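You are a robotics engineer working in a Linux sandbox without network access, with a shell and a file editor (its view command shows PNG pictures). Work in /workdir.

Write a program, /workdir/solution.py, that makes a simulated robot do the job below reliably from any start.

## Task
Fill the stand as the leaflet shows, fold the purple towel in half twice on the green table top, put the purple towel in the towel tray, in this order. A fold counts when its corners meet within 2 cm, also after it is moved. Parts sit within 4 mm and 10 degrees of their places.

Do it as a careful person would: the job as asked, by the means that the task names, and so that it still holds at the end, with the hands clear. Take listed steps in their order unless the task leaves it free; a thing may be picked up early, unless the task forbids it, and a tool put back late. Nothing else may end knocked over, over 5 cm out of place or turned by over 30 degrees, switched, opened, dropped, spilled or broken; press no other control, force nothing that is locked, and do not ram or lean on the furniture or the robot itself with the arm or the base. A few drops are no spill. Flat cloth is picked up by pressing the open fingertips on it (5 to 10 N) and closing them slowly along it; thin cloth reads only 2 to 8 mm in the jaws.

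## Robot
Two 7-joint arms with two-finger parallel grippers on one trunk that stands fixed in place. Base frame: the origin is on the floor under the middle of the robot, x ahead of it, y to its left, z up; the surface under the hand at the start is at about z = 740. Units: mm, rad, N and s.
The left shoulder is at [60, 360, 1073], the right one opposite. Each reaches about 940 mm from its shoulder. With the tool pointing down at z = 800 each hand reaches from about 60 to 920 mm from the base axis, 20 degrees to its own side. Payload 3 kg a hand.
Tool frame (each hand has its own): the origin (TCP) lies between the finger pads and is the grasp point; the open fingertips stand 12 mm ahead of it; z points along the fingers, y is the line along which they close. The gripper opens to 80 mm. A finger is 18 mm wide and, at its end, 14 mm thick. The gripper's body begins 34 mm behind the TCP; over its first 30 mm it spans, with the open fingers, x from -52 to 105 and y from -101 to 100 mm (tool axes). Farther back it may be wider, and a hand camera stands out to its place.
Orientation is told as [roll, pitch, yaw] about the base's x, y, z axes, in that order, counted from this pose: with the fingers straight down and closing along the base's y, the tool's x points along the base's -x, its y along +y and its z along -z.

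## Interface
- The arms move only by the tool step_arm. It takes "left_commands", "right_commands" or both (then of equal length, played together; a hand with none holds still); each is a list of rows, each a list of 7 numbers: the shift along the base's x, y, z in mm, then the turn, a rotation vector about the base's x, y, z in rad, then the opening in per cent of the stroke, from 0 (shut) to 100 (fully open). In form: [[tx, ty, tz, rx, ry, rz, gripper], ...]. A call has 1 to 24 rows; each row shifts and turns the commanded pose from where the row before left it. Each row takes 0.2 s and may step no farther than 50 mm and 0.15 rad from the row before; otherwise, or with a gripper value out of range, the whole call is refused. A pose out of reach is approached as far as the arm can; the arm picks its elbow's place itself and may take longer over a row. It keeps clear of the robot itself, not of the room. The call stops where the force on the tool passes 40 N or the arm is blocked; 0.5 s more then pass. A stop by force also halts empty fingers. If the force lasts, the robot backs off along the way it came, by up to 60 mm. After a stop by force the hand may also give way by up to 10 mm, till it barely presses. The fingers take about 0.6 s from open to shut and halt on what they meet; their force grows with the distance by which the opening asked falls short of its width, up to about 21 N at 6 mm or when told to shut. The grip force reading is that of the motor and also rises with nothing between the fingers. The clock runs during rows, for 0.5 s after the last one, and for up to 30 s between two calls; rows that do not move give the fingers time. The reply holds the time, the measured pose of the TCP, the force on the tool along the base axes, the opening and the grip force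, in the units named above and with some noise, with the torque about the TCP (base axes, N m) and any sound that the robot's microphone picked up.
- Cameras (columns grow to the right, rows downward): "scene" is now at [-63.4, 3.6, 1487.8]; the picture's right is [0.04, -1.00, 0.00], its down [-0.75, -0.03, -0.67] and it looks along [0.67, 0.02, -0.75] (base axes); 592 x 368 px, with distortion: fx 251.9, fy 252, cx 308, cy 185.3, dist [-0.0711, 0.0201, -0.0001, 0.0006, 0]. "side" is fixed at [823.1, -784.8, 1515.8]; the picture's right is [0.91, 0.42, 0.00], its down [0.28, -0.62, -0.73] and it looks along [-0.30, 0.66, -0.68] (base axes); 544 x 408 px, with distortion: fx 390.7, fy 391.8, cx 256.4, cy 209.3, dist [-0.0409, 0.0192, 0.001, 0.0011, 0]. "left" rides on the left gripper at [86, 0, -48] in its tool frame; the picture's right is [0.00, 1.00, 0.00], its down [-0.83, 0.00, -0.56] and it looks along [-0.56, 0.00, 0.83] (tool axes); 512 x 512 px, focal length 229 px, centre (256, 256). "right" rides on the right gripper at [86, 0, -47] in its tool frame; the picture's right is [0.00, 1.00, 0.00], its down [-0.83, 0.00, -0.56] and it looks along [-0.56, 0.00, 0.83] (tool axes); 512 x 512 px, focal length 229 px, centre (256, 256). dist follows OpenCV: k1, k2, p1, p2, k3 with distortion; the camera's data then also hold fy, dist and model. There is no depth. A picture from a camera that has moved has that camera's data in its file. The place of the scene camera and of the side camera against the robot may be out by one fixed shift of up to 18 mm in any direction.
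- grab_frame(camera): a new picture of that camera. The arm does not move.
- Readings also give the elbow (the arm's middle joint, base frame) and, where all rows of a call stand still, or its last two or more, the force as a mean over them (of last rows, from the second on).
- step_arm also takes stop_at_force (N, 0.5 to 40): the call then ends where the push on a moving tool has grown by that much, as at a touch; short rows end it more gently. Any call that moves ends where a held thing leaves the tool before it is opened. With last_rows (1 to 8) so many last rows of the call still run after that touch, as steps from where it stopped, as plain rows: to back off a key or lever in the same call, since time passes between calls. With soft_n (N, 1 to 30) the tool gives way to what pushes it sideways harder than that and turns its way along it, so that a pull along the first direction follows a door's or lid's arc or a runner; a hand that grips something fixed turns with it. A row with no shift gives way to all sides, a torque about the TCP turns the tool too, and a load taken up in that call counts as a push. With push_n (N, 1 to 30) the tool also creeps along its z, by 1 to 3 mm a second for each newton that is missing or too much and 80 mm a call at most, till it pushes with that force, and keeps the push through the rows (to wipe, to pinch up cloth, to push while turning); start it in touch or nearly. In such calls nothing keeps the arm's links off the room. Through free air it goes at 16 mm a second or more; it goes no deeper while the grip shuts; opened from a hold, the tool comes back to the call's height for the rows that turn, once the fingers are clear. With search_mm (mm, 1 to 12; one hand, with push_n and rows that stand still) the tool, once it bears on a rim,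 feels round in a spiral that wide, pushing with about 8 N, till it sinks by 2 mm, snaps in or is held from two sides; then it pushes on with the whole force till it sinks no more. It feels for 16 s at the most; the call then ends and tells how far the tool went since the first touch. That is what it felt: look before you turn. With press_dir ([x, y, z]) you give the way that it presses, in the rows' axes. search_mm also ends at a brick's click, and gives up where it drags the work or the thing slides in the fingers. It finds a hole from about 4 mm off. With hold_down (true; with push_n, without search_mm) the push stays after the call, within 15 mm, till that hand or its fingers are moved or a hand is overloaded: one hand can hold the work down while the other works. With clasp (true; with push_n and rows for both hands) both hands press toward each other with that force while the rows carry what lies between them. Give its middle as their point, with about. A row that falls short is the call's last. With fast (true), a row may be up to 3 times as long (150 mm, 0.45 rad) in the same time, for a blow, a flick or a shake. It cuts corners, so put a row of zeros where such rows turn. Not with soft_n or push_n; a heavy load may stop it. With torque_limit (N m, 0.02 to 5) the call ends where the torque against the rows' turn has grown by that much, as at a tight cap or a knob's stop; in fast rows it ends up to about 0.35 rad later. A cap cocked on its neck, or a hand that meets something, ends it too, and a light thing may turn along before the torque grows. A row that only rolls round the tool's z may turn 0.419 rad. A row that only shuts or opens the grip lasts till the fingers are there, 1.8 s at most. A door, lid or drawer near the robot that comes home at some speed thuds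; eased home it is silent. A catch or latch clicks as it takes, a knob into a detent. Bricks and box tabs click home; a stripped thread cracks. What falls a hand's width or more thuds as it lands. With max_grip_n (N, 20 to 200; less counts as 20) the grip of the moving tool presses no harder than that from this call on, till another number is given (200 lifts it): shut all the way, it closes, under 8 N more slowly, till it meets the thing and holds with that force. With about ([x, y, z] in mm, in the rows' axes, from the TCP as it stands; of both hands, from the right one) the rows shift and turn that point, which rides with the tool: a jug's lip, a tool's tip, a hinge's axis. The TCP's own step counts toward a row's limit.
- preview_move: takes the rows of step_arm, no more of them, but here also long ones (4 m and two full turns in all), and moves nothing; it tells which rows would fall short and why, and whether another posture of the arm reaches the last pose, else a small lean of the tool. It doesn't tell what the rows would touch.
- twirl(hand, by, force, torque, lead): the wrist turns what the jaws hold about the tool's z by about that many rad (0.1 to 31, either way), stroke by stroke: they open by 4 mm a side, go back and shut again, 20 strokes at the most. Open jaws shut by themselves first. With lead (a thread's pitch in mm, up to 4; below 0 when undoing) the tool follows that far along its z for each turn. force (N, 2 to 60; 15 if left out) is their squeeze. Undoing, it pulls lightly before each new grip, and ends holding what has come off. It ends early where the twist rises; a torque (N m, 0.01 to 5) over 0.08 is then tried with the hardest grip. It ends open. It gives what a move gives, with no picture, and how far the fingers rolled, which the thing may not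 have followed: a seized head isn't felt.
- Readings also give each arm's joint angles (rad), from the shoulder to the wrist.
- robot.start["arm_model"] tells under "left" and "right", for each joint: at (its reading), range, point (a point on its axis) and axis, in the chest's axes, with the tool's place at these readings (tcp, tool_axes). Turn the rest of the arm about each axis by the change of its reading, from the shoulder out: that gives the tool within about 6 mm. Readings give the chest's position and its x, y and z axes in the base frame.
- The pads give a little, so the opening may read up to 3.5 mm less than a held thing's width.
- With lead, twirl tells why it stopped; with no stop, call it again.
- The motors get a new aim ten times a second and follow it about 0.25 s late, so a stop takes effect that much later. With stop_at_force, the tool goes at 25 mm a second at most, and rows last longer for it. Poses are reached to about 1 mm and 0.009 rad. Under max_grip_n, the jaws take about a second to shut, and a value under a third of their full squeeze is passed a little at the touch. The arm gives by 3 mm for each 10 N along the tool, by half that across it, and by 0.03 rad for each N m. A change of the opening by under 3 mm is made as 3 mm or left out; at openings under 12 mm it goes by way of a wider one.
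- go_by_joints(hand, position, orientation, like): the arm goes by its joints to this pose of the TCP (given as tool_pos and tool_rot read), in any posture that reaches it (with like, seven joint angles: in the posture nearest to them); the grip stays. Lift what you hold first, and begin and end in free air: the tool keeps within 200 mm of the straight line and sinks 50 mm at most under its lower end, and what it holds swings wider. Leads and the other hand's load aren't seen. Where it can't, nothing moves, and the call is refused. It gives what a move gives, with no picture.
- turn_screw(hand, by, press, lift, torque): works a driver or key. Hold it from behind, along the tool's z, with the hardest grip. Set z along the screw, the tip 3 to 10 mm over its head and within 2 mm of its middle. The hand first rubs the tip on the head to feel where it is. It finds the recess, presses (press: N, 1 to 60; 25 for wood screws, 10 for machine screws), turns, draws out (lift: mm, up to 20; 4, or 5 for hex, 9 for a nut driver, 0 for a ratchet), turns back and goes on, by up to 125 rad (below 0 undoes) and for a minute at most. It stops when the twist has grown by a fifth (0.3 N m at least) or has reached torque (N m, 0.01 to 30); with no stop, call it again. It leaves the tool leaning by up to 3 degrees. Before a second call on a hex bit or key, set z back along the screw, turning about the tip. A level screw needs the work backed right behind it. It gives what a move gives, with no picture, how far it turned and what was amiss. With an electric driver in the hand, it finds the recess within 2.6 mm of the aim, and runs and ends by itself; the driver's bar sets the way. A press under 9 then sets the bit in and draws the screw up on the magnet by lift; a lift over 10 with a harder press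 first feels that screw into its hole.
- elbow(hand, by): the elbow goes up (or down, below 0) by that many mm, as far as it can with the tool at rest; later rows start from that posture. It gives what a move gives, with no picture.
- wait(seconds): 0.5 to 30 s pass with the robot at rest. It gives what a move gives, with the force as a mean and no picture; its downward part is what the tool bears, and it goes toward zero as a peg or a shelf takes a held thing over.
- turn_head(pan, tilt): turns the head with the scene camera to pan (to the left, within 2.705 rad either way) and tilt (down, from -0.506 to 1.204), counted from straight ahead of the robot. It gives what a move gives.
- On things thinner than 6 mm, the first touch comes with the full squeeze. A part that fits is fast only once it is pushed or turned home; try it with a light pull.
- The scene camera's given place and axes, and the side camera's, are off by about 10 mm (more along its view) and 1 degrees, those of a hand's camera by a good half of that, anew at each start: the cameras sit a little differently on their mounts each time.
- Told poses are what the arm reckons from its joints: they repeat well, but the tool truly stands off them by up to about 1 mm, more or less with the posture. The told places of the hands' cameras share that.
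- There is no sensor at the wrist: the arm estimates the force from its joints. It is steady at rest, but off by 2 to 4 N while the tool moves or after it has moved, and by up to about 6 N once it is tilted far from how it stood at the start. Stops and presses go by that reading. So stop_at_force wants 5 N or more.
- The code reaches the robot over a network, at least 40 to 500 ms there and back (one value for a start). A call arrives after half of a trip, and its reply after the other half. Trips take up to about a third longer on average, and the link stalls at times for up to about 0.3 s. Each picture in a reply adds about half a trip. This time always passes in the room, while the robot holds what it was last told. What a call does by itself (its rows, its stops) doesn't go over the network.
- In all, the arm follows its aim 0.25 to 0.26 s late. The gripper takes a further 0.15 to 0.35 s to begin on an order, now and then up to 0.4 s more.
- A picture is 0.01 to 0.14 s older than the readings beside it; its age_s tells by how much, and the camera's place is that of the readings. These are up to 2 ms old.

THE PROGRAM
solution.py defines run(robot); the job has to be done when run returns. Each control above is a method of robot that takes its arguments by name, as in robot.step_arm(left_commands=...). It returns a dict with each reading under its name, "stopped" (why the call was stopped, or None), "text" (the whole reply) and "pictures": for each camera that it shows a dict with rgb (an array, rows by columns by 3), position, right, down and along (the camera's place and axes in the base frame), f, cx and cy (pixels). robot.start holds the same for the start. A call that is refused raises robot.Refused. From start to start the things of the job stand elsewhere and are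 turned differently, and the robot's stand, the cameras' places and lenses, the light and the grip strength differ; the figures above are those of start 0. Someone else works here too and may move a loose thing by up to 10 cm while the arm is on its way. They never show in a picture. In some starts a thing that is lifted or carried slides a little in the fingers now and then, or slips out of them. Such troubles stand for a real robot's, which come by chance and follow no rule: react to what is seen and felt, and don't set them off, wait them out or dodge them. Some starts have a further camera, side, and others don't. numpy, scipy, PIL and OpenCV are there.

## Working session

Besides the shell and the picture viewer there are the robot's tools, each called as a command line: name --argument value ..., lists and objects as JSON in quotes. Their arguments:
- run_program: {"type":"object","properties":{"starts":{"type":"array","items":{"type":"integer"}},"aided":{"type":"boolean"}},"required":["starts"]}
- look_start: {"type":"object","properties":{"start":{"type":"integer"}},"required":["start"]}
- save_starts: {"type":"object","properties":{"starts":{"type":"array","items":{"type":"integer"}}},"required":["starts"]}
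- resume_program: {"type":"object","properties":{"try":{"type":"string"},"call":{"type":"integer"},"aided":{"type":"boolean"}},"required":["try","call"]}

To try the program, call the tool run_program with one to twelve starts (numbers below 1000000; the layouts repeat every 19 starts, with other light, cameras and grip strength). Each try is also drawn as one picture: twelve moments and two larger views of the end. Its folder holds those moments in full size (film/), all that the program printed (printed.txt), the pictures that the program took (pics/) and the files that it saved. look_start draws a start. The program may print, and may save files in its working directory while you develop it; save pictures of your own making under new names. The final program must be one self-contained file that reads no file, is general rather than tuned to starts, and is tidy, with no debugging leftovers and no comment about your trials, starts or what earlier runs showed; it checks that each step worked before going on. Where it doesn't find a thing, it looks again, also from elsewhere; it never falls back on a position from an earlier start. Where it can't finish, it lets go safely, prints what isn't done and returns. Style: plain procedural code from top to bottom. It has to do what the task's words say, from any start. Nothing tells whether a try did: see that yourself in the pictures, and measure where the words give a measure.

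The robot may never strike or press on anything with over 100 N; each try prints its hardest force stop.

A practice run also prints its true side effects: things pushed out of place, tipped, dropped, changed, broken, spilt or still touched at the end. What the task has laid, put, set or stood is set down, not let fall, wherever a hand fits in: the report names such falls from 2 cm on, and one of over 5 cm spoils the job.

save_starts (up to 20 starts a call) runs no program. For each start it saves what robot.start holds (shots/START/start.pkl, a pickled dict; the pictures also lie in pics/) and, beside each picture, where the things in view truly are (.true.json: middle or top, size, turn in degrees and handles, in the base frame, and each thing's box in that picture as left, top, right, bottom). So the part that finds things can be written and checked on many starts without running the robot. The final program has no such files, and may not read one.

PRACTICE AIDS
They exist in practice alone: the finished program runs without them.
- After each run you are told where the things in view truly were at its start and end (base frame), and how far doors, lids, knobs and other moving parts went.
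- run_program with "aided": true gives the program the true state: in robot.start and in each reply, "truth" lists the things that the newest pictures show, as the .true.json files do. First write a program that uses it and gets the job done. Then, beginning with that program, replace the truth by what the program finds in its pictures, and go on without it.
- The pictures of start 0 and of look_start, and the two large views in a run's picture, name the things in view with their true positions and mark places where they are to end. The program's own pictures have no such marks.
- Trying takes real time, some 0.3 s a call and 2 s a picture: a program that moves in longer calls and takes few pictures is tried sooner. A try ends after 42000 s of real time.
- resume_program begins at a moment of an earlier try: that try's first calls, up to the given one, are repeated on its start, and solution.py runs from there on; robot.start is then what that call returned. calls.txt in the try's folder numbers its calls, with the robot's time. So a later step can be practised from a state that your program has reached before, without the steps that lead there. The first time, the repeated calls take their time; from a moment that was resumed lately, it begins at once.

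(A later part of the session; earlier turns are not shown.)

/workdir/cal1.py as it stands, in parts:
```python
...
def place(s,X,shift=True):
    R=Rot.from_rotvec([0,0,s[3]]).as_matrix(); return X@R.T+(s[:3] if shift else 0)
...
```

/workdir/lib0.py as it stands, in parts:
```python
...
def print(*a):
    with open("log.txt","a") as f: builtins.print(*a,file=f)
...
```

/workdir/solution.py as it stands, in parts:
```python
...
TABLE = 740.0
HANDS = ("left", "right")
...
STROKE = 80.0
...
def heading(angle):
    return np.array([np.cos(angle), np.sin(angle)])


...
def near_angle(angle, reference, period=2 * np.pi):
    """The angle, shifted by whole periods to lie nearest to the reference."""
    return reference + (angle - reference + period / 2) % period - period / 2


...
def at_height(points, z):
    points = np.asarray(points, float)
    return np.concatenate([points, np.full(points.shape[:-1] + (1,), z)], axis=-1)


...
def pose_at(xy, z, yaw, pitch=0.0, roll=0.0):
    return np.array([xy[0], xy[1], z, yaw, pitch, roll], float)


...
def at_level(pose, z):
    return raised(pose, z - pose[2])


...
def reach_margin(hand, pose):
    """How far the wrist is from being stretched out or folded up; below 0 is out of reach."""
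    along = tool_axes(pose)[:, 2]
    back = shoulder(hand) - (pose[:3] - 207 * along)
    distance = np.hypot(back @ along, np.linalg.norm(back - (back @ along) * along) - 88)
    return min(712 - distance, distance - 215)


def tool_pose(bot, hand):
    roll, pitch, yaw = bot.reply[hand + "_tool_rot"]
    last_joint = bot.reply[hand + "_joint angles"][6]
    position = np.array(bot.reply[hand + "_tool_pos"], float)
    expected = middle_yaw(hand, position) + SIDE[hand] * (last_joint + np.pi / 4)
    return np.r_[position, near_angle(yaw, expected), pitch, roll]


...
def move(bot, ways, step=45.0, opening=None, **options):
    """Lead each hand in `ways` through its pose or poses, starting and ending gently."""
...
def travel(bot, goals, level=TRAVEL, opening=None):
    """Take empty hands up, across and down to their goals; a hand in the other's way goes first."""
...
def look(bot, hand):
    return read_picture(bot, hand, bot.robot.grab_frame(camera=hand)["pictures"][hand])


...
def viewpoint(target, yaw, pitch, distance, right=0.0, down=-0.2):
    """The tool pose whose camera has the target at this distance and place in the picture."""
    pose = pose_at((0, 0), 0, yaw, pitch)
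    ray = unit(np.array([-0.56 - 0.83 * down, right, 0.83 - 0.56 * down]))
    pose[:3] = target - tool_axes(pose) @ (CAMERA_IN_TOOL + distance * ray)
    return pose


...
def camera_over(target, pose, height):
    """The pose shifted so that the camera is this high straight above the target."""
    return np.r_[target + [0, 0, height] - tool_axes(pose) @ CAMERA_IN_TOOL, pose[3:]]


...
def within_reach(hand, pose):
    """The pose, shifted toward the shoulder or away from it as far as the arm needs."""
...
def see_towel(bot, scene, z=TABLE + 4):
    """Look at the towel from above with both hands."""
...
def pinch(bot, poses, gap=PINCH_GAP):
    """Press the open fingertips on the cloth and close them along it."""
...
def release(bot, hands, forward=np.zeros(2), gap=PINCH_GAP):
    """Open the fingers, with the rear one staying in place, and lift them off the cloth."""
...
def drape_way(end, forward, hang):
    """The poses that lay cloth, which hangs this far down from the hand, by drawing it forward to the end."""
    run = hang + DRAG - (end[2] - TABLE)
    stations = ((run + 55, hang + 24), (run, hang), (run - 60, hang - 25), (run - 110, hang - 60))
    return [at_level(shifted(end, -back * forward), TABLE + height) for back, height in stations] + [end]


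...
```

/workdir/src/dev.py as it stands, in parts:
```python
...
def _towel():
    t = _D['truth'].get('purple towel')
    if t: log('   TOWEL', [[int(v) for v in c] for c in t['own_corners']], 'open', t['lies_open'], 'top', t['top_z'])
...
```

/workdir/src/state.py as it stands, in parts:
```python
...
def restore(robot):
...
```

```bash
cd /workdir && cat src/p3_stand.py
```

```text
# ---------------------------------------------------------------- the table and what is on it

SURVEYS = (((380, 330), (560, 210)), ((340, 480), (480, 300), (640, 200)), ((420, 220), (600, 400)))


def survey(bot, spots):
    """Pictures of the whole table, from both hands."""
    views = []
    for x, y in spots:
        travel(bot, {hand: pose_at((x, y * SIDE[hand]), 1130, 0.0, 0.15) for hand in HANDS}, opening=STROKE)
        views += [look(bot, hand) for hand in HANDS]
    return views


def find_table(views):
    """The lowest and highest x and y of the green top."""
    xs, ys = np.arange(100, 1100, 8), np.arange(-1000, 1000, 8)
    spots = at_height(lattice(xs, ys), TABLE)
    green = np.any([colours_at(view, spots) == GREEN for view in views], axis=0).reshape(len(xs), len(ys))
    green = cv2.morphologyEx(green.astype(np.uint8), cv2.MORPH_OPEN, np.ones((5, 5), np.uint8))
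    top = spots[largest_patch(green).ravel(), :2]
    return np.percentile(top, [0.1, 99.9], axis=0) if len(top) else None


def largest_patch(mask):
    count, labels, stats, _ = cv2.connectedComponentsWithStats(mask.astype(np.uint8))
    return labels == 1 + np.argmax(stats[1:, cv2.CC_STAT_AREA]) if count > 1 else labels > 0


def inside(spots, place, half_x, half_y):
    """Which spots lie in a rectangle about the place."""
    return np.all(np.abs(turned(spots - place[:2], -place[2])) < (half_x, half_y), axis=-1)


def table_spots(scene, spacing, margin=0.0):
    (x0, y0), (x1, y1) = scene.table
    return lattice(np.arange(x0 + margin, x1 - margin, spacing), np.arange(y0 + margin, y1 - margin, spacing))


def open_spots(scene, spacing, margin=0.0):
    """Spots of the table off the stand, the tray and the leaflet."""
    spots = table_spots(scene, spacing, margin)
    behind_edge = placed([150, 0], scene.leaflet.place)
    return spots[~(inside(spots, scene.stand.place, 64 + margin, 98 + margin)
                   | inside(spots, scene.tray.place, 110 + margin, 150 + margin)
                   | inside(spots, np.r_[behind_edge, scene.leaflet.place[2]], 150 + margin, 210 + margin))]


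def find_furnishings(scene, views):
    """Note where the table, the stand, the tray and the leaflet are; tells whether all were seen."""
    scene.table = find_table(views)
    if scene.table is None:
        return False
    spots = table_spots(scene, 10)
    for thing, least, size in ((scene.tray, 0.75, (130, 170)), (scene.stand, 0.7, (70, 100)),
                               (scene.leaflet, 0.7, (0, 0))):
        thing.place, score = find(views, thing.look, spots, 10)
        if score < least:
            return False
        spots = spots[~inside(spots, thing.place, *size)]
    return True


def find_loose_parts(scene, views):
    """Note roughly where the parts are that aren't in the stand yet."""
    for view in views:
        points = table_points(view)
        view.colour[np.any((points < scene.table[0] + 12) | (points > scene.table[1] - 12), axis=-1)] = 0
        for thing in (scene.leaflet, scene.tray):
            hull = placed(thing.hull, thing.place)
            pixels = project(view, hull[(hull - view.origin) @ view.axes[2] > 50])
            if len(pixels):
                cv2.fillConvexPoly(view.colour, cv2.convexHull(pixels.astype(np.int32)), 0)
    spots = open_spots(scene, 6, 10)
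    for part in scene.parts:
        if not part.seated:
            place, score = find(views, part.hint, spots, 6)
            part.place = place if score > 0.1 else None
    spots = at_height(open_spots(scene, 12), TABLE + 20)
    colours = np.array([colours_at(view, spots) for view in views])
    scene.towel = spots[2 * np.sum(colours == PURPLE, axis=0) > np.count_nonzero(colours, axis=0)]


def obstacles(scene, *without):
    """Points on the things that a hand has to keep clear of."""
    hulls = [(thing, thing.hull) for thing in (scene.stand, scene.tray, scene.leaflet)]
    hulls += [(part, part.stance.hull + [0, 0, SEAT_DEPTH * part.seated]) for part in scene.parts]
    return np.vstack([placed(hull, thing.place) for thing, hull in hulls
                      if thing.place is not None and not any(thing is other for other in without)])


def clearance(pose, gap, points):
    """The least distance of the hand from the points; below 0 where they meet."""
    local = (points - pose[:3]) @ tool_axes(pose)
    local[:, 1] = np.abs(local[:, 1])
    boxes = np.array([[(-9, gap / 2, -6), (9, gap / 2 + 16, 12)], [(-11, gap / 2, -34), (11, gap / 2 + 25, -6)],
                      [(-26, -103, -110), (26, 103, -34)], [(-54, -19, -100), (110, 19, -42)],
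                      [(-46, -98, -156), (46, 98, -100)], [(-70, -70, -280), (70, 70, -150)]])
    beyond = np.maximum(boxes[:, :1] - local, local - boxes[:, 1:])
    return (np.linalg.norm(np.maximum(beyond, 0), axis=2) + np.minimum(beyond.max(axis=2), 0)).min(initial=np.inf)


def can_take(hand, pose):
    """Whether the pose lies within the hand's reach and the turn of its wrist."""
    return reach_margin(hand, pose) > 0 and abs(pose[3] - middle_yaw(hand, pose)) < 2.6


def calibration_poses(scene, hand, thing, distance):
    """Free poses from which the hand's camera sees the thing in many ways."""
    target, points = at_height(thing.place[:2], STAND_TOP), obstacles(scene)
    poses = []
    for turn, pitch, nearer in ((1.7, 0.4, 0.92), (0.8, 0.0, 1.0), (0.0, 0.55, 0.83), (-0.8, 0.0, 1.0),
                                (-1.6, 0.55, 0.72), (-2.3, 0.1, 1.0)):
        yaw = middle_yaw(hand, target) + SIDE[hand] * turn
        tries = [viewpoint(target, yaw, pitch * share, distance * (1 + (nearer - 1) * share))
                 for share in (1.0, 0.6, 0.3)]
        poses += [pose for pose in tries if can_take(hand, pose) and clearance(pose, STROKE, points) > 35
                  and pose[2] > TRAVEL - 10][:1]
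    return poses


def calibrate_cameras(bot, scene):
    """Calibrate the left camera on the stand and the right one on the tray."""
    targets = {"left": (scene.stand, 240), "right": (scene.tray, 340)}
    poses = {hand: calibration_poses(scene, hand, *target) for hand, target in targets.items()}
    views = {hand: [] for hand in targets}
    while any(poses.values()):
        goals = {hand: poses[hand].pop() for hand in poses if poses[hand]}
        travel(bot, goals, level=TABLE + 190)
        for hand in goals:
            views[hand].append(look(bot, hand))
    return all([calibrate(bot, views[hand], thing) for hand, (thing, _) in targets.items()])


def look_round(bot, scene):
    """Find everything on the table and calibrate the cameras."""
    for spots in SURVEYS:
        views = survey(bot, spots)
        if find_furnishings(scene, views):
            if calibrate_cameras(bot, scene):
                views = [correct_view(view, bot.mount_error[view.hand]) for view in views]
                scene.table = find_table(views)
                scene.leaflet.place = find(views, LEAFLET.look, spots_round(scene.leaflet.place, 30, 5), 5)[0]
                find_loose_parts(scene, views)
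                return
    raise Unfinished("the stand, the tray and the leaflet were not all found")


# ---------------------------------------------------------------- filling the stand

SEAT_DEPTH = STAND_FLOOR - TABLE
CARRY_LIFT = 96.0
LEANS = (0.0, 0.14, -0.14, 0.28, -0.28, 0.52, -0.52)
STAND_UP_LEAN = -0.35


def seat_of(scene, part):
    return np.r_[placed(part.seat, scene.stand.place), scene.stand.place[2]]


def note_place(scene, thing, place):
    """Note a thing's new place; the parts in the stand go with it."""
    thing.place = place
    for part in scene.parts:
        if part.seated:
            part.place = seat_of(scene, part)


def is_round(part):
    return len(part.stance.look.turns) == 1


def rate_holds(place, turns, grip, gap, points):
    """The poses of the hand with this grip on a part at the place, turned in these ways, the best first.

    A grip is the hand's turn against the part, its lean, its offset and its height over the table.
    """
    grip_turn, lean, offset, height = grip
    points = points[np.linalg.norm(points[:, :2] - place[:2], axis=1) < 330]
    holds = []
    for turn in turns:
        yaw = wrist_yaw("left", place, place[2] + turn + grip_turn)
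        pose = pose_at(place[:2] + offset * heading(yaw), TABLE + height, yaw, lean)
        if can_take("left", pose) and can_take("left", raised(pose, CARRY_LIFT)):
            room = clearance(pose, gap, points)
            worth = min(room, 8) + 0.2 * min(room, 20) - 0.5 * abs(yaw - middle_yaw("left", pose))
            if room > 2:
                holds.append(SimpleNamespace(worth=worth, pose=pose, place=place + [0, 0, turn]))
    return sorted(holds, key=lambda hold: -hold.worth)


def free_spot(scene, part):
    """An open place in easy reach of the left hand, turned so that the part is easy to take there."""
    spots = open_spots(scene, 20, 60)
    spots = spots[np.abs(np.linalg.norm(spots - shoulder("left")[:2], axis=1) - 480) < 140]
    points = np.vstack([obstacles(scene, part)[::3], scene.towel])[:, :2]
    room = np.linalg.norm(spots[:, None] - points, axis=2).min(axis=1)
    spot = spots[np.argmax(np.minimum(room, 120) - 0.05 * np.linalg.norm(spots - part.place[:2], axis=1))]
    return np.r_[spot, middle_yaw("left", spot) - part.stance.holds[0][0]]


def plan_moves(scene, part, aim):
    """Ways to "seat" the part, to "stand" it up or to "shift" it to a free spot, the best first."""
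    stance, any_turn = part.stance, ALL_ROUND[::2]
    at_pick = np.vstack([obstacles(scene, part), scene.towel])
    at_goal = obstacles(scene, part, scene.stand) if aim == "seat" else at_pick
    goal = seat_of(scene, part) if aim == "seat" else free_spot(scene, part)
    goal_turns = (any_turn if is_round(part) or aim == "stand" else
                  (0.0, np.pi) if aim == "seat" else np.linspace(-1.3, 1.3, 9))
    plans = []
    for turn, offset, width in stance.holds[:1] if aim == "stand" else stance.holds:
        for lean in (STAND_UP_LEAN,) if aim == "stand" else LEANS:
            height = stance.grip_height + 3 * abs(np.sin(lean))
            grip = (turn, lean, offset, height)
            goal_grip = {"seat": (turn, lean, offset, height + SEAT_DEPTH), "shift": grip,
                         "stand": (turn, lean + np.pi / 2, 0.0, part.upright.grip_height)}[aim]
            picks = rate_holds(part.place, any_turn if is_round(part) else (0.0,), grip,
                               min(width + 24, STROKE), at_pick)
            puts = rate_holds(goal, goal_turns, goal_grip, width + 8, at_goal) if picks else []
            plans += [SimpleNamespace(aim=aim, pick=picks[0].pose, put=put.pose, place=put.place, grip=grip, width=width,
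                                      worth=picks[0].worth + put.worth - 12 * abs(lean) - 0.1 * abs(offset))
                      for put in (puts[::3] if aim == "stand" else puts[:1])]
    return sorted(plans, key=lambda plan: -plan.worth)


def choose_move(bot, scene, part):
    """The best move toward the part's seat that the arm can follow."""
    for aim in ("seat" if part.stance is part.upright else "stand", "shift"):
        for plan in plan_moves(scene, part, aim)[:8]:
            over_pick, over_put = raised(plan.pick, CARRY_LIFT), raised(plan.put, CARRY_LIFT)
            if can_follow(bot, "left", [over_pick, plan.pick, over_pick, over_put, plan.put]):
                return plan
    raise Unfinished(f"the {part.name} is out of reach")


def camera_over(target, pose, height):
    """The pose shifted so that the camera is this high straight above the target."""
    return np.r_[target + [0, 0, height] - tool_axes(pose) @ CAMERA_IN_TOOL, pose[3:]]


def measure_part(view, part):
    """Note how and exactly where the part is, near where it was last seen; tells whether it is there."""
    lift = SEAT_DEPTH * part.seated
    for stance in (part.upright,) if part.seated or not part.lying else (part.upright, part.lying):
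        place, score = find([view], stance.look, spots_round(part.place, 45, 3), 3, lift)
        if stance.edges:
            place, _, agree = fit_edges(view, stance.edges, place, lift)
            score = score if agree > (0.6 if part.lying else 0.35) else 0.0
        if score > 0.68:
            part.stance, part.place = stance, place
            return True
    return False


def inspect_part(bot, scene, part):
    """Look at the part from straight above and measure it; tells whether it is there."""
    for _ in range(2):
        target = at_height(part.place[:2], TABLE + part.upright.height + SEAT_DEPTH * part.seated)
        points, now = obstacles(scene), tool_pose(bot, "left")[3]
        poses = [camera_over(target, pose_at(target, 0, wrist_yaw("left", target, now + turn), pitch), 135)
                 for pitch in (0.0, 0.3) for turn in (0, 0.6, -0.6, 1.2, -1.2, 2.0, -2.0, 3.0)]
        poses = [at_level(pose, max(pose[2], TRAVEL - 25)) for pose in poses]
        poses = [pose for pose in poses if can_take("left", pose) and clearance(pose, STROKE, points) > 15]
        if not (poses and travel(bot, {"left": poses[0]}, opening=STROKE) and measure_part(look(bot, "left"), part)):
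            return False
        if np.linalg.norm(part.place[:2] - target[:2]) < 15:
            break
    return True


def locate_part(bot, scene, part):
    """Find the part anew and measure it."""
    for spots in ((), *SURVEYS):
        if spots:
            find_loose_parts(scene, survey(bot, spots))
            travel(bot, {"right": rest_pose("right")})
        if part.place is not None and inspect_part(bot, scene, part):
            return
    raise Unfinished(f"the {part.name} was not found")


def settle(bot, hand, pose):
    """Bring the hand to the pose as exactly as it goes."""
    for _ in range(2):
        if not arrived(bot, hand, pose, 0.7):
            move(bot, {hand: pose})


def holds(bot, plan):
    return abs(finger_gap(bot, "left") - plan.width + 1.5) < 5


def let_go(bot, plan):
    set_fingers(bot, ["left"], [plan.width + 8] * 2)
    pose = tool_pose(bot, "left")
    move(bot, {"left": at_level(pose, max(pose[2], TRAVEL))}, step=30)


def pick_part(bot, part, plan):
    """Take the part, if it still is where it was measured, and lift it."""
    above = at_level(plan.pick, TABLE + part.stance.height + 25)
    if not travel(bot, {"left": above}, opening=min(plan.width + 24, STROKE)):
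        return False
    scores = likeness([look(bot, "left")], part.stance.look, spots_round(part.place, 21, 3), part.place[2])
    if scores[len(scores) // 2] < max(0.5, 0.7 * scores.max()):
        return False
    if move(bot, {"left": plan.pick}, stop_at_force=9):
        settle(bot, "left", plan.pick)
        set_fingers(bot, ["left"], [plan.width + 4, 0], max_grip_n=20)
        if holds(bot, plan):
            move(bot, {"left": raised(plan.pick, CARRY_LIFT)}, step=30)
    if not holds(bot, plan) or bot.opening["left"]:
        let_go(bot, plan)
        return False
    return True


def measure_stand(bot, scene, pose):
    """Look at the stand with the hand turned and raised as in the pose; tells whether it is there."""
    over = at_level(camera_over(at_height(scene.stand.place[:2], STAND_TOP), pose, 0), pose[2])
    over[:2] -= 45 * heading(pose[3])
    points = obstacles(scene)
    for share in (1.0, 0.7, 0.4, 0.0):
        goal = pose + share * (over - pose)
        if can_take("left", goal) and clearance(goal, STROKE, points) > 10:
            break
    move(bot, {"left": goal}, step=30)
    view = look(bot, "left")
    for reach in (0, 130):
        place = find([view], STAND.look, spots_round(scene.stand.place, reach, 8), 8)[0] if reach else scene.stand.place
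        place, _, agree = fit_edges(view, STAND.edges, place)
        if agree > 0.25:
            note_place(scene, scene.stand, place)
            return True
    return False


def insert_part(bot, scene, plan):
    """Carry the held part to its seat and set it in; tells whether it went down into it."""
    planned_for = scene.stand.place
    if not (measure_stand(bot, scene, raised(plan.put, CARRY_LIFT - SEAT_DEPTH)) and holds(bot, plan)):
        return False
    home = plan.put + [0, 0, 0, near_angle(scene.stand.place[2] - planned_for[2], 0.0), 0, 0]
    home[:2] = placed(turned(plan.put[:2] - planned_for[:2], -planned_for[2]), scene.stand.place)
    over_rim = raised(home, STAND_TOP - STAND_FLOOR + 17)
    move(bot, {"left": [raised(home, CARRY_LIFT - SEAT_DEPTH), over_rim]}, step=25)
    if not holds(bot, plan):
        return False
    settle(bot, "left", over_rim)
    move(bot, {"left": raised(home, -1)}, step=4, stop_at_force=6)
    if holds(bot, plan) and tool_pose(bot, "left")[2] > home[2] + 4:
        send(bot, {"left": [[0.0] * 7] * 4}, push_n=7, search_mm=5)
    return tool_pose(bot, "left")[2] < home[2] + 11


def set_down(bot, plan, pose):
    """Carry the held part to the pose on the table and leave it there."""
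    now = tool_pose(bot, "left")
    level = max(now[2], pose[2] + CARRY_LIFT)
    if move(bot, {"left": [at_level(now, level), at_level(pose, level), raised(pose, 25)]}, step=25):
        move(bot, {"left": raised(pose, -4)}, step=5, stop_at_force=6)
    let_go(bot, plan)


def seat_part(bot, scene, part):
    """Put one part in its place in the stand and see that it sits there."""
    for _ in range(8):
        locate_part(bot, scene, part)
        plan = choose_move(bot, scene, part)
        if not pick_part(bot, part, plan):
            continue
        if plan.aim != "seat":
            set_down(bot, plan, plan.put)
            part.place = plan.place
        elif insert_part(bot, scene, plan):
            let_go(bot, plan)
            part.place, part.seated = seat_of(scene, part), True
            if inspect_part(bot, scene, part) and np.linalg.norm(part.place[:2] - seat_of(scene, part)[:2]) < 4:
                return
            part.seated = False
        elif holds(bot, plan):
            aside = rate_holds(free_spot(scene, part), ALL_ROUND, plan.grip, plan.width + 8, obstacles(scene, part))
            set_down(bot, plan, aside[0].pose if aside else plan.pick)
            part.place = aside[0].place if aside else part.place
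        else:
            let_go(bot, plan)
            part.place = None
    raise Unfinished(f"the {part.name} is not in the stand")


def fill_stand(bot, scene):
    travel(bot, {"right": rest_pose("right")})
    for part in scene.parts:
        seat_part(bot, scene, part)
```

```bash
cd /workdir && cat src/dev.py src/state.py src/exp.py build.sh; cat lg.sh sl.sh fv.sh; cat pv.py; cat mkstate.py
```

```text
# ======== dev tail
import os as _os, time as _time, pickle as _pickle, traceback as _tb, functools as _ft
np.set_printoptions(precision=2, suppress=True, linewidth=200)
_D = dict(t0=_time.time(), t=0.0, pics=[], truth={}, depth=0, n=0)
_TRY, _START = (int(v) for v in _os.path.basename(_os.getcwd()).split('_start')) if '_start' in _os.getcwd() else (0, 0)
def log(*a):
    with open("log.txt", "a") as f: print(f"[{_D['n']}] {_D['t']:.0f}/{_time.time()-_D['t0']:.0f}", "  " * _D['depth'], *a, file=f)
def _truth(r):
    for x in r.get('truth') or []:
        if 'centre' in x or x['name'] not in _D['truth']: _D['truth'][x['name']] = x
class _Proxy:
    def __init__(s, r): s._r = r; s.start = r.start; s.Refused = r.Refused; _truth(r.start); _D['t'] = r.start['t']
    def __getattr__(s, name):
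        def call(**k):
            _D['n'] += 1
            try: r = getattr(s._r, name)(**k)
            except s._r.Refused as e:
                log('REFUSED', name, str(e)[:200]); raise
            _truth(r); _D['t'] = r.get('t', _D['t'])
            if name == 'grab_frame':
                _D['pics'].append(dict(hand=k['camera'], pic=r['pictures'][k['camera']], truth=r.get('truth'), n=_D['n'], gap=_D.get('gap', {}).get(k['camera'], 80),
                                       reply={a:b for a,b in _D['bot'].reply.items() if a not in ('pictures','truth','arm_model')}, mount=_D['bot'].mount_error.get(k['camera']) if 'bot' in _D else None))
                log('pic', len(_D['pics']) - 1, k['camera'])
            elif name == 'preview_move':
                if 'short' in r['text']: log('preview', r['text'][:220])
            else:
                _D['gap'] = {h: r[h + '_finger_gap'] for h in HANDS}
                hs = [h for h in HANDS if h + '_commands' in k or k.get('hand') == h]
                extra = {a: b for a, b in k.items() if 'commands' not in a and name == 'step_arm'}
                log('.', name if name != 'step_arm' else len(k[hs[0] + '_commands']), extra or '', *[f"{h[0]} {r[h+'_tool_pos']} {np.array(r[h+'_tool_rot'])[::-1]} F{r[h+'_contact_force']} g{r[h+'_finger_gap']}" for h in hs], ('STOP ' + r['stopped'][:150]) if r.get('stopped') else '',
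                    *[l[:200] for l in r['text'].split('\n') if 'sound' in l.lower() or 'search' in l.lower() or 'heard' in l.lower()])
            return r
        return call
def _short(v):
    if isinstance(v, SimpleNamespace):
        if hasattr(v, 'name'): return v.name
        if hasattr(v, 'robot') or hasattr(v, 'parts') or hasattr(v, 'rgb') or hasattr(v, 'points') or hasattr(v, 'cloth'): return ''
        return '{' + ' '.join(f'{a}={_short(b)}' for a, b in vars(v).items()) + '}'
    if isinstance(v, np.ndarray): return str(v) if v.size <= 12 else f'<{v.shape}>'
    if isinstance(v, (list, tuple)): return '(' + ' '.join(_short(x) for x in v[:6]) + ')'
    if isinstance(v, dict): return '{' + ' '.join(f'{a}:{_short(b)}' for a, b in v.items()) + '}'
    if isinstance(v, float): return f'{v:.2f}'
    return str(v)
def _trace(*names):
    for name in names:
        if name not in globals(): continue
        def wrap(f, name=name):
            def g(*a, **k):
                log('>', name, *[_short(x) for x in a]); _D['depth'] += 1
                try: r = f(*a, **k)
                finally: _D['depth'] -= 1
                log('<', name, _short(r)); return r
            return g
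        globals()[name] = wrap(globals()[name])
def _result(*names):
    for name in names:
        if name not in globals(): continue
        def wrap(f, name=name):
            def g(*a, **k):
                t = _time.process_time(); r = f(*a, **k); log('=', name, _short(r), f'{_time.process_time()-t:.1f}s'); return r
            return g
        globals()[name] = wrap(globals()[name])
_NAMES = {'stand': 'guest stand', 'tray': 'towel tray', 'beaker': 'guest beaker', 'shampoo': 'small shampoo bottle', 'bath foam': 'small bath foam bottle', 'lotion': 'small lotion bottle', 'soap': 'guest soap'}
def _check(name, things):
    f = globals()[name]
    def g(*a, **k):
        r = f(*a, **k)
        for th in things(*a):
            t = _D['truth'].get(_NAMES.get(th.name))
            if t and th.place is not None: log('   err', th.name, th.place[:2] - t['centre'][:2], round(float(np.degrees(near_angle(th.place[2] - np.radians(t['yaw']), 0, np.pi))), 1), 'z', t['foot_top_z'], 'tilt', t['tilt'])
        return r
    globals()[name] = g
_check('look_round', lambda b, s: [s.stand, s.tray, *s.parts]); _check('inspect_part', lambda b, s, p: [p]); _check('measure_stand', lambda b, s, p: [s.stand])
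def _towel():
    t = _D['truth'].get('purple towel')
    if t: log('   TOWEL', [[int(v) for v in c] for c in t['own_corners']], 'open', t['lies_open'], 'top', t['top_z'])
_shape = towel_shape
def towel_shape(*a, **k):
    r = _shape(*a, **k); _towel()
    if r:
        log('   seen', round(r.area), [(c.tip.round().astype(int).tolist(), round(float(c.angle), 1), round(float(c.flaw), 1)) for c in r.corners])
        log('   rect', r.place, r.size, round(float(raggedness(r)), 1))
    return r
_trace('spread_towel', 'pinch', 'take_hold', 'lay_between_hands', 'take_corner', 'take_lowest_tip', 'release', 'fold_lengthwise', 'fold_crosswise', 'carry_to_tray')
_result('choose_mat', 'plan_edges', 'edge_share', 'note_place')
_trace('look_round', 'seat_part', 'pick_part', 'insert_part', 'set_down', 'inspect_part', 'straighten')
_result('find', 'fit_edges', 'calibrate', 'choose_move', 'find_table')
_begin = begin
def begin(robot):
    bot, scene = _begin(robot); _D['bot'], _D['scene'] = bot, scene; return bot, scene
_run = run
def run(robot):
    try: (globals().get('dev_run') or _run)(_Proxy(robot))
    except Exception: log(_tb.format_exc()); print(_tb.format_exc()[-600:])
    finally:
        log('mount', _D['bot'].mount_error if 'bot' in _D else '')
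        _pickle.dump(_D['pics'], open('pics.pkl', 'wb'))

_STATE = {
    2: dict(mount={'left': [5.88, -2.26, -5.59, -0.13, -8.3, 11.51], 'right': [3.0, -0.63, 14.47, 1.37, 2.83, -0.39]}, stand=[628.0, 390.0, 0.5934119456780721], tray=[603.0, -534.0, -2.0420352248333655], leaflet=[816.7155694424331, 223.69945696689416, -0.12217304763960302], top=[715.0, -100.0]),
    0: dict(mount={'left': [-5.85, -4.64, -2.16, -2.21, 17.34, -2.26], 'right': [0.26, 0.52, -1.62, -1.27, -3.87, 14.01]}, stand=[617.0, 362.0, -0.6457718232379019], tray=[656.0, -424.0, -1.3439035240356338], leaflet=[788.1819193028667, 125.98229135613784, 0.15707963267948966], top=[715.0, -100.0]),
    10: dict(mount={'left': [-1.31, -1.12, -3.33, 8.96, -12.13, -1.16], 'right': [0.65, 1.06, 3.94, -5.45, 0.89, -3.17]}, stand=[474.0, 355.0, 0.5934119456780721], tray=[478.0, -371.0, -1.7278759594743862], leaflet=[622.1315646635609, 420.9757482006774, 0.05235987755982996], top=[565.0, 0.0]),
}
def restore(robot):
    bot, scene = begin(robot); S = _STATE[_START]
    bot.mount_error = {h: np.array(v) for h, v in S['mount'].items()}
    bot.opening = {h: (0.0 if finger_gap(bot, h) < 25 else finger_gap(bot, h)) for h in HANDS}
    scene.stand.place, scene.tray.place, scene.leaflet.place = (np.array(S[k], float) for k in ('stand', 'tray', 'leaflet'))
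    c = np.array(S['top']); scene.table = np.array([c - [360, 690], c + [360, 690]])
    for p in scene.parts: p.place, p.seated = seat_of(scene, p), True
    return bot, scene

def _pics(bot, hands):
    for h in hands: look(bot, h)
    _towel()

def _corners(): return np.array(_D['truth']['purple towel']['own_corners'])

def dev_run(robot):
    bot, scene = restore(robot)
    scene.towel = np.array([[545., 0, 745]])
    towel = see_towel(bot, scene)
    fold_lengthwise(bot, scene, towel)
    strip = see_towel(bot, scene, TABLE + 7)
    fold_crosswise(bot, scene, strip)
    scene.towel[:, 1] -= 50
    packet = see_towel(bot, scene, TABLE + 12)
#!/bin/sh
cd /workdir; cat src/p[0-9]*.py "$@" > solution.py; python3 -c "import ast;ast.parse(open('solution.py').read())" && python3 -c "import solution" && wc -l solution.py
#!/bin/sh
# lg.sh run start pattern-from [n]
f=runs/$1_start$2/log.txt
awk -v p="$3" 'index($0,p){on=1} on' $f | sed -e 's/  */ /g' -e 's/stopped in row \([0-9]*\) ([a-z ]*): /r\1 /' -e "s/'//g" | cut -c1-${5:-170} | head -${4:-60}
#!/bin/sh
grep "TOWEL\|front\|STOP\|rect\|Error\|$3" runs/$1_start$2/log.txt | sed -e 's/  */ /g' -e "s/'//g" -e 's/stopped in row \([0-9]*\) ([a-z ]*): /r\1 /' | cut -c1-${4:-190}
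#!/bin/sh
# fv.sh "run:start:closeups" "run:start:topviews"
cd /workdir; python3 seq.py $1; cp v/a.png v/b.png; python3 pv.py "$2"; python3 - <<'F'
import cv2,numpy as np
a,b=cv2.imread('/workdir/v/a.png'),cv2.imread('/workdir/v/b.png'); b=cv2.resize(b,None,fx=a.shape[1]/b.shape[1],fy=a.shape[1]/b.shape[1],interpolation=cv2.INTER_AREA); cv2.imwrite('/workdir/v/a.png',np.vstack([b,a]))
F
# pv.py run:start:idx,... [x0 x1 y0 y1] : rectified top views of single pictures with true corners
from off import *
ims=[]
box=[float(v) for v in sys.argv[2:6]] if len(sys.argv)>5 else None
for a in sys.argv[1].split():
    run,i,sel=a.split(':'); P=runpics(int(i),run); bot,scene=true_scene(int(i)%19)
    for k in sel.split(','):
        p=P[int(k)]; v=views_of(bot,[p])[0]; t=[t for t in p['truth'] or [] if t['name']=='purple towel']
        C=np.array(t[0]['own_corners']) if t else np.zeros((0,3))
        x0,x1,y0,y1=box or (t[0]['centre'][0]-170,t[0]['centre'][0]+170,t[0]['centre'][1]-290,t[0]['centre'][1]+290)
        res=1.0; u,w=np.meshgrid(np.arange(y1,y0,-res),np.arange(x1,x0,-res)); X=np.dstack([w,u,u*0+747.])
        im=cv2.remap(p['pic']['rgb'],project(v,X).astype(np.float32),None,cv2.INTER_CUBIC); im=np.clip(im*1.4,0,255).astype(np.uint8)
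        for n,c in enumerate(C): q=(int((y1-c[1])/res),int((x1-c[0])/res)); cv2.circle(im,q,2,(255,255,0),-1); cv2.putText(im,str(n),q,0,.5,(255,255,0))
        cv2.putText(im,f'{run}:{i}:{k}',(4,14),0,.5,(255,255,255)); ims.append(im)
tile(ims,max(1,min(len(ims),1300//ims[0].shape[1])),'v/a.png')
import sys,re,pickle,numpy as np
from dv import things
out='\n_STATE = {\n'
for a in sys.argv[1:]:
    run,i=a.split('_start'); P=pickle.load(open(f'runs/{a}/pics.pkl','rb')); T=things(int(i)%19); m={}
    for p in P:
        m[p['hand']]=[round(float(v),2) for v in p['mount']]
        for t in p.get('truth') or []:
            if t['name']=='guest stand' or (t['name']=='guest stand leaflet' and t['name'] not in T): T[t['name']]=t
    pl=lambda t:[*t['centre'][:2],float(np.radians(t['yaw']))]
    lf=pl(T['guest stand leaflet']); lf[2]+=np.pi/2; lf[0]-=96*np.cos(lf[2]); lf[1]-=96*np.sin(lf[2])
    out+=f"    {i}: dict(mount={m}, stand={pl(T['guest stand'])}, tray={pl(T['towel tray'])}, leaflet={[float(v) for v in lf]}, top={T['green table top']['top'][:2]}),\n"
out+='''}
def restore(robot):
    bot, scene = begin(robot); S = _STATE[_START]
    bot.mount_error = {h: np.array(v) for h, v in S['mount'].items()}
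    bot.opening = {h: (0.0 if finger_gap(bot, h) < 25 else finger_gap(bot, h)) for h in HANDS}
    scene.stand.place, scene.tray.place, scene.leaflet.place = (np.array(S[k], float) for k in ('stand', 'tray', 'leaflet'))
    c = np.array(S['top']); scene.table = np.array([c - [360, 690], c + [360, 690]])
    for p in scene.parts: p.place, p.seated = seat_of(scene, p), True
    return bot, scene
'''
open('src/state.py','w').write(out)
```

```bash
cd /workdir && tail -n 22 runs/023_start2/calls.txt | cut -c1-160; ./lg.sh 023 2 "> fold_crosswise" 45 200; cat seq.py off.py; python3 - <<'E'
import pickle
P=pickle.load(open('runs/023_start2/pics.pkl','rb'))
print([t for t in P[-1]['truth'] if 'towel' in t['name']])
E
```

```text
179 336.2 s step_arm
180 338.0 s step_arm
181 341.9 s step_arm
182 342.1 s grab_frame
183 342.4 s grab_frame
184 345.6 s step_arm
185 348.5 s step_arm
186 351.3 s step_arm
187 353.0 s step_arm
188 362.3 s step_arm
189 363.2 s step_arm
190 363.3 s grab_frame
191 368.1 s step_arm
192 368.3 s grab_frame
193 372.9 s step_arm
194 373.1 s grab_frame
195 374.6 s step_arm
196 376.3 s step_arm
197 379.2 s step_arm
198 382.6 s step_arm
199 382.8 s grab_frame
200 383.0 s grab_frame
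[21] 342/208 > fold_crosswise 
[22] 346/215 . 12 l [359.9, 539.6, 1089.8] [ 0.01 0. -0. ] F[0.1, -0.8, 0.7] g80.0 
[22] 346/215 > pinch {right:[551.53 0.99 760. 0. 0. 0. ]} 78
[23] 348/219 . 11 r [551.7, 0.9, 785.6] [-0. 0. 0.01] F[0.7, 1.8, 1.1] g80.0 
[24] 351/232 . 8 {stop_at_force: 7, max_grip_n: 200} r [551.4, 1.8, 761.4] [ 0. 0. -0.] F[0.2, -0.9, 5.5] g77.1 
[25] 353/253 . 5 {push_n: 8} r [551.9, 1.4, 760.5] [0. 0. 0.] F[-0.3, 0.8, 7.4] g77.1 
[26] 362/346 . 21 {push_n: 8} r [552.0, 1.3, 760.6] [ 0. -0. -0.] F[-2.5, -1.8, 9.4] g10.7 
[27] 363/357 . 1 r [552.0, 1.3, 760.6] [ 0. -0. -0.] F[-2.6, -1.8, 9.2] g10.7 
[27] 363/357 < pinch None
[28] 363/360 pic 10 right
[28] 363/360 TOWEL [[611, -200, 743], [609, -198, 753], [610, 199, 749], [610, 199, 743]] open 0.44 top 782.0
[29] 368/429 . 20 r [551.8, -203.7, 979.8] [ 0. 0. -1.1] F[2.2, 1.5, 1.4] g10.1 
[30] 368/431 pic 11 right
[30] 368/431 TOWEL [[622, -218, 776], [619, -233, 792], [621, -196, 777], [615, -206, 771]] open 0.09 top 990.0
[31] 373/483 . 19 r [551.2, 65.8, 789.4] [ 0. 0. -0.62] F[0.1, -1.3, 3.6] g9.6 
[32] 373/485 pic 12 right
[32] 373/486 TOWEL [[626, -136, 751], [625, -128, 763], [627, -114, 743], [620, -131, 746]] open 0.25 top 801.0
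[32] 373/486 > release {right:[551.43 65.99 790. 0. 0. 0. ]} [-0. 1.] 72
[33] 375/500 . 4 r [550.9, 97.9, 789.1] [ 0. 0. -0.61] F[1.3, 0.1, 1.2] g80.0 
[34] 376/503 . 5 r [551.4, 97.0, 875.2] [ 0. 0. -0.61] F[2.1, -2.8, -0.9] g80.0 
[34] 376/503 < release None
[34] 376/503 < fold_crosswise True
[35] 379/509 . 11 r [610.6, -219.4, 1109.8] [ 0. 0.3 -0. ] F[0.0, 1.4, 1.7] g80.0 
[36] 383/515 . 13 l [610.8, 119.4, 1109.7] [-0.01 0.3 0. ] F[-1.2, -2.3, 0.3] g80.0 r [610.9, -221.0, 1109.9] [ 0. 0.3 -0. ] F[-0.4, 1.4, 0.6] g80.0 
[37] 383/516 pic 13 left
[38] 383/517 pic 14 right
[38] 383/517 TOWEL [[626, -129, 751], [625, -121, 763], [627, -107, 743], [620, -124, 746]] open 0.26 top 775.0
[38] 383/517 seen 31736 [([492, -127], 1.7, 0.3), ([625, -126], 1.7, 0.2), ([622, 99], 1.7, 0.4), ([494, 90], 2.0, 0.6)]
[38] 383/517 rect [556.88 -15.58 0.02] [138.61 228.68] 10.9
[38] 383/517 mount {left: array([ 5.88, -2.26, -5.59, -0.13, -8.3 , 11.51]), right: array([ 3. , -0.63, 14.47, 1.37, 2.83, -0.39])}
# seq.py run start hand idx... : crops round the fingertips
from off import *
args=sys.argv[1:]; ims=[]
for a in args:
    run,i,sel=a.split(':'); P=runpics(int(i),run)
    for k in sel.split(','):
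        im=P[int(k)]['pic']['rgb'][150:440,106:406]; im=np.clip(im*1.35,0,255).astype(np.uint8).copy()
        cv2.putText(im,f"{run}:{k} {P[int(k)]['hand'][0]}",(4,14),0,.5,(255,255,255)); ims.append(im)
tile([cv2.resize(i,None,fx=.7,fy=.7,interpolation=cv2.INTER_AREA) for i in ims] if len(ims)>12 else ims,8 if len(ims)>12 else min(len(ims),6) if len(ims)!=8 else 4,'v/a.png')
import sys,time,glob
exec(''.join(open(f).read() for f in sorted(glob.glob('/workdir/src/p[0-9]*.py'))))
from dv import things,runpics,tile,pickle
np.set_printoptions(precision=1,suppress=True,linewidth=170)
NAMES={'beaker':'guest beaker','shampoo':'small shampoo bottle','bath foam':'small bath foam bottle','lotion':'small lotion bottle','soap':'guest soap'}
def new():
    return begin(SimpleNamespace(start={'left_finger_gap':80,'right_finger_gap':80}))
def views_of(bot,P):
    V=[]
    for v in P:
        h=v['hand']
        if 'reply' in v: bot.reply=v['reply']
        else:
            p=v['pic']; r,d,a=(np.array(p[k]) for k in ('right','down','along')); A=np.c_[-.83*d-.56*a,r,-.56*d+.83*a]
            bot.reply={h+'_finger_gap':v.get('gap',80),h+'_tool_pos':p['position']-A@CAMERA_IN_TOOL,h+'_tool_rot':Rotation.from_matrix(A@TOOL_DOWN).as_euler('xyz'),h+'_joint angles':[0]*7}
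        if v.get('mount') is not None: bot.mount_error[v['hand']]=v['mount']
        V.append(read_picture(bot,v['hand'],v['pic']))
    return V
def labelimg(v):
    C={GREEN:(60,110,60),WHITE:(255,255,255),WOOD:(140,90,40),PINK:(255,150,170),PURPLE:(140,0,200),ORANGE:(255,70,0),YELLOW:(255,255,0),BLUE:(0,60,255),GREY:(90,90,90)}
    im=np.zeros(v.colour.shape+(3,),np.uint8)
    for k,c in C.items(): im[v.colour==k]=c
    return im
def tplace(t): return np.r_[t['centre'][:2],np.radians(t['yaw'])]
def true_scene(i):
    bot,scene=new(); T=things(i); c=np.array(T['green table top']['top'][:2])
    scene.table=np.array([c-[360,690],c+[360,690]]); scene.stand.place=tplace(T['guest stand'])
    scene.tray.place=tplace(T['towel tray']) if 'towel tray' in T and 'centre' in T['towel tray'] else np.array([600,-450,-1.57])
    if 'guest stand leaflet' in T:
        p=tplace(T['guest stand leaflet']); p[2]+=np.pi/2; p[:2]-=96*heading(p[2]); scene.leaflet.place=p
    else: scene.leaflet.place=np.array([scene.stand.place[0]+150,scene.stand.place[1]-100,0])
    for p in scene.parts: p.place=tplace(T[NAMES[p.name]])
    return bot,scene
[{'name': 'purple towel', 'centre': [559.0, -14.0, 752.0], 'corners': [[619.0, 100.0, 746.0], [489.0, 90.0, 743.0], [492.0, -132.0, 767.0], [626.0, -129.0, 751.0]], 'top_z': 775.0, 'own_corners': [[626.0, -129.0, 751.0], [625.0, -121.0, 763.0], [627.0, -107.0, 743.0], [620.0, -124.0, 746.0]], 'lies_open': 0.26}, {'name': 'towel tray', 'top': [603.0, -534.0, 744.0], 'size': [214.0, 294.0], 'yaw': -117.0}]
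```

```bash
cd /workdir && cat > src/exp.py <<'E'

def _pics(bot, hands):
    for h in hands: look(bot, h)
    _towel()

def _side(bot, target):
    pose = within_reach("left", viewpoint(target, -1.2, -0.5, 330))
    pose[2] = max(pose[2], TABLE + 90)
    return pose

def dev_run(robot):
    bot, scene = restore(robot)
    bot.opening = {h: STROKE for h in HANDS}
    P = np.array([556.88, -15.58, 0.02]); size = np.array([138.6, 228.7])
    along = heading(P[2] + np.pi / 2)
    z = TABLE + 36
    if _TRY == 24: pose, gap = pose_at(P[:2], z, P[2] + np.pi / 2), 78
    if _TRY == 25: pose, gap = pose_at(P[:2] + 75 * along, z, P[2]), 78
    travel(bot, {"left": _side(bot, np.array([556, -15, 800.]))})
    pinch(bot, {"right": pose}, gap)
    _pics(bot, HANDS)
    z0 = tool_pose(bot, "right")[2]
    move(bot, {"right": at_level(pose, z0 + 50)}, step=15); _pics(bot, HANDS)
    top = TABLE + (130 if _TRY == 24 else 260)
    move(bot, {"right": at_level(pose, top)}, step=20); _pics(bot, HANDS)
    if _TRY == 24:
        yaw = near_angle(scene.tray.place[2] + np.pi / 2, 0.5, np.pi)
        goal = pose_at(scene.tray.place[:2], top, yaw)
        move(bot, {"right": goal}, step=25); _pics(bot, ["right"])
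        move(bot, {"right": at_level(goal, z0 + 6)}, step=12); _pics(bot, ["right"])
        release(bot, ["right"], gap=72)
        move(bot, {"right": within_reach("right", camera_over(at_height(scene.tray.place[:2], TABLE), pose_at((0, 0), 0, 0, 0.3), 330))})
        _pics(bot, ["right"])
    else:
        end = pose_at(P[:2] + 75 * along, TABLE + 45, P[2])
        move(bot, {"right": drape_way(end, along, 190)}, step=20); _pics(bot, HANDS)
        release(bot, ["right"], gap=72)
        scene.towel = np.array([[556., -15, 745]])
        see_towel(bot, scene, TABLE + 12)
E
./build.sh src/dev.py src/state.py src/exp.py; python3 - <<'E'
import sys; sys.path.insert(0,'/workdir')
import solution as s, numpy as np
p=s._side(None,np.array([556,-15,800.])); print(p, s.reach_margin('left',p))
for pitch in (0.3,0.6,0.9):
  p=s.viewpoint(np.array([556,-15,800.]),-1.2,-pitch,330); print(p)
  p=s.viewpoint(np.array([556,-15,800.]),1.9,-pitch,330); print(p)
E
```

```text
1536 solution.py
[ 498.31  133.4  1005.23   -1.2    -0.5     0.  ] 136.38565403446165
[ 514.23   92.44 1032.77   -1.2    -0.3     0.  ]
[ 593.27 -124.08 1032.77    1.9    -0.3     0.  ]
[491.17 151.76 988.31  -1.2   -0.6    0.  ]
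[ 613.84 -184.31  988.31    1.9    -0.6     0.  ]
[473.9  196.18 927.03  -1.2   -0.9    0.  ]
[ 629.25 -229.41  927.03    1.9    -0.9     0.  ]
```

```bash
cd /workdir && sed -i 's/viewpoint(target, -1.2, -0.5, 330)/viewpoint(target, -1.2, -0.9, 370)/' src/exp.py && ./build.sh src/dev.py src/state.py src/exp.py
```

```text
1536 solution.py
```

resume_program --try "023_start2" --call 200 --aided true

```text
start 2: the program ran to its end; ended at 428 s after 22 calls; force stops 0; side effects: none; picture: runs/024_start2/film.png
truly, at the start (base frame, mm): guest stand middle [627.0, 390.0, 751.0], turned 35.0 degrees; guest beaker middle [691.0, 15.0, 778.0], turned -153.0 degrees; small shampoo bottle middle [539.0, 35.0, 778.0], turned -157.0 degrees; small bath foam bottle middle [491.0, 101.0, 778.0], turned -105.0 degrees; small lotion bottle middle [565.0, 182.0, 778.0], turned -109.0 degrees; guest soap middle [444.0, 198.0, 751.0], turned 31.0 degrees; purple towel middle [632.0, -106.0, 763.0], its own corners [[521.0, -160.0, 743.0], [632.0, -199.0, 767.0], [789.0, -146.0, 743.0], [570.0, -166.0, 793.0]], 26% lying open; green table top top [715.0, -100.0, 740.0], turned -90.0 degrees; towel tray top [603.0, -534.0, 744.0], turned -117.0 degrees; towel tray middle [603.0, -534.0, 752.0], turned -117.0 degrees
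truly, at the end (base frame, mm): guest stand middle [628.0, 390.0, 751.0], turned 34.0 degrees; guest beaker middle [593.0, 443.0, 784.0], turned -118.0 degrees; small shampoo bottle middle [597.0, 360.0, 784.0], turned -167.0 degrees; small bath foam bottle middle [633.0, 384.0, 784.0], turned -114.0 degrees; small lotion bottle middle [668.0, 408.0, 784.0], turned -36.0 degrees; guest soap middle [667.0, 336.0, 757.0], turned 34.0 degrees; purple towel middle [603.0, -541.0, 766.0], its own corners [[486.0, -558.0, 751.0], [488.0, -559.0, 758.0], [556.0, -550.0, 746.0], [498.0, -557.0, 747.0]], 21% lying open; green table top top [715.0, -100.0, 740.0], turned -90.0 degrees; towel tray top [603.0, -534.0, 744.0], turned -117.0 degrees; towel tray middle [603.0, -534.0, 752.0], turned -117.0 degrees
```

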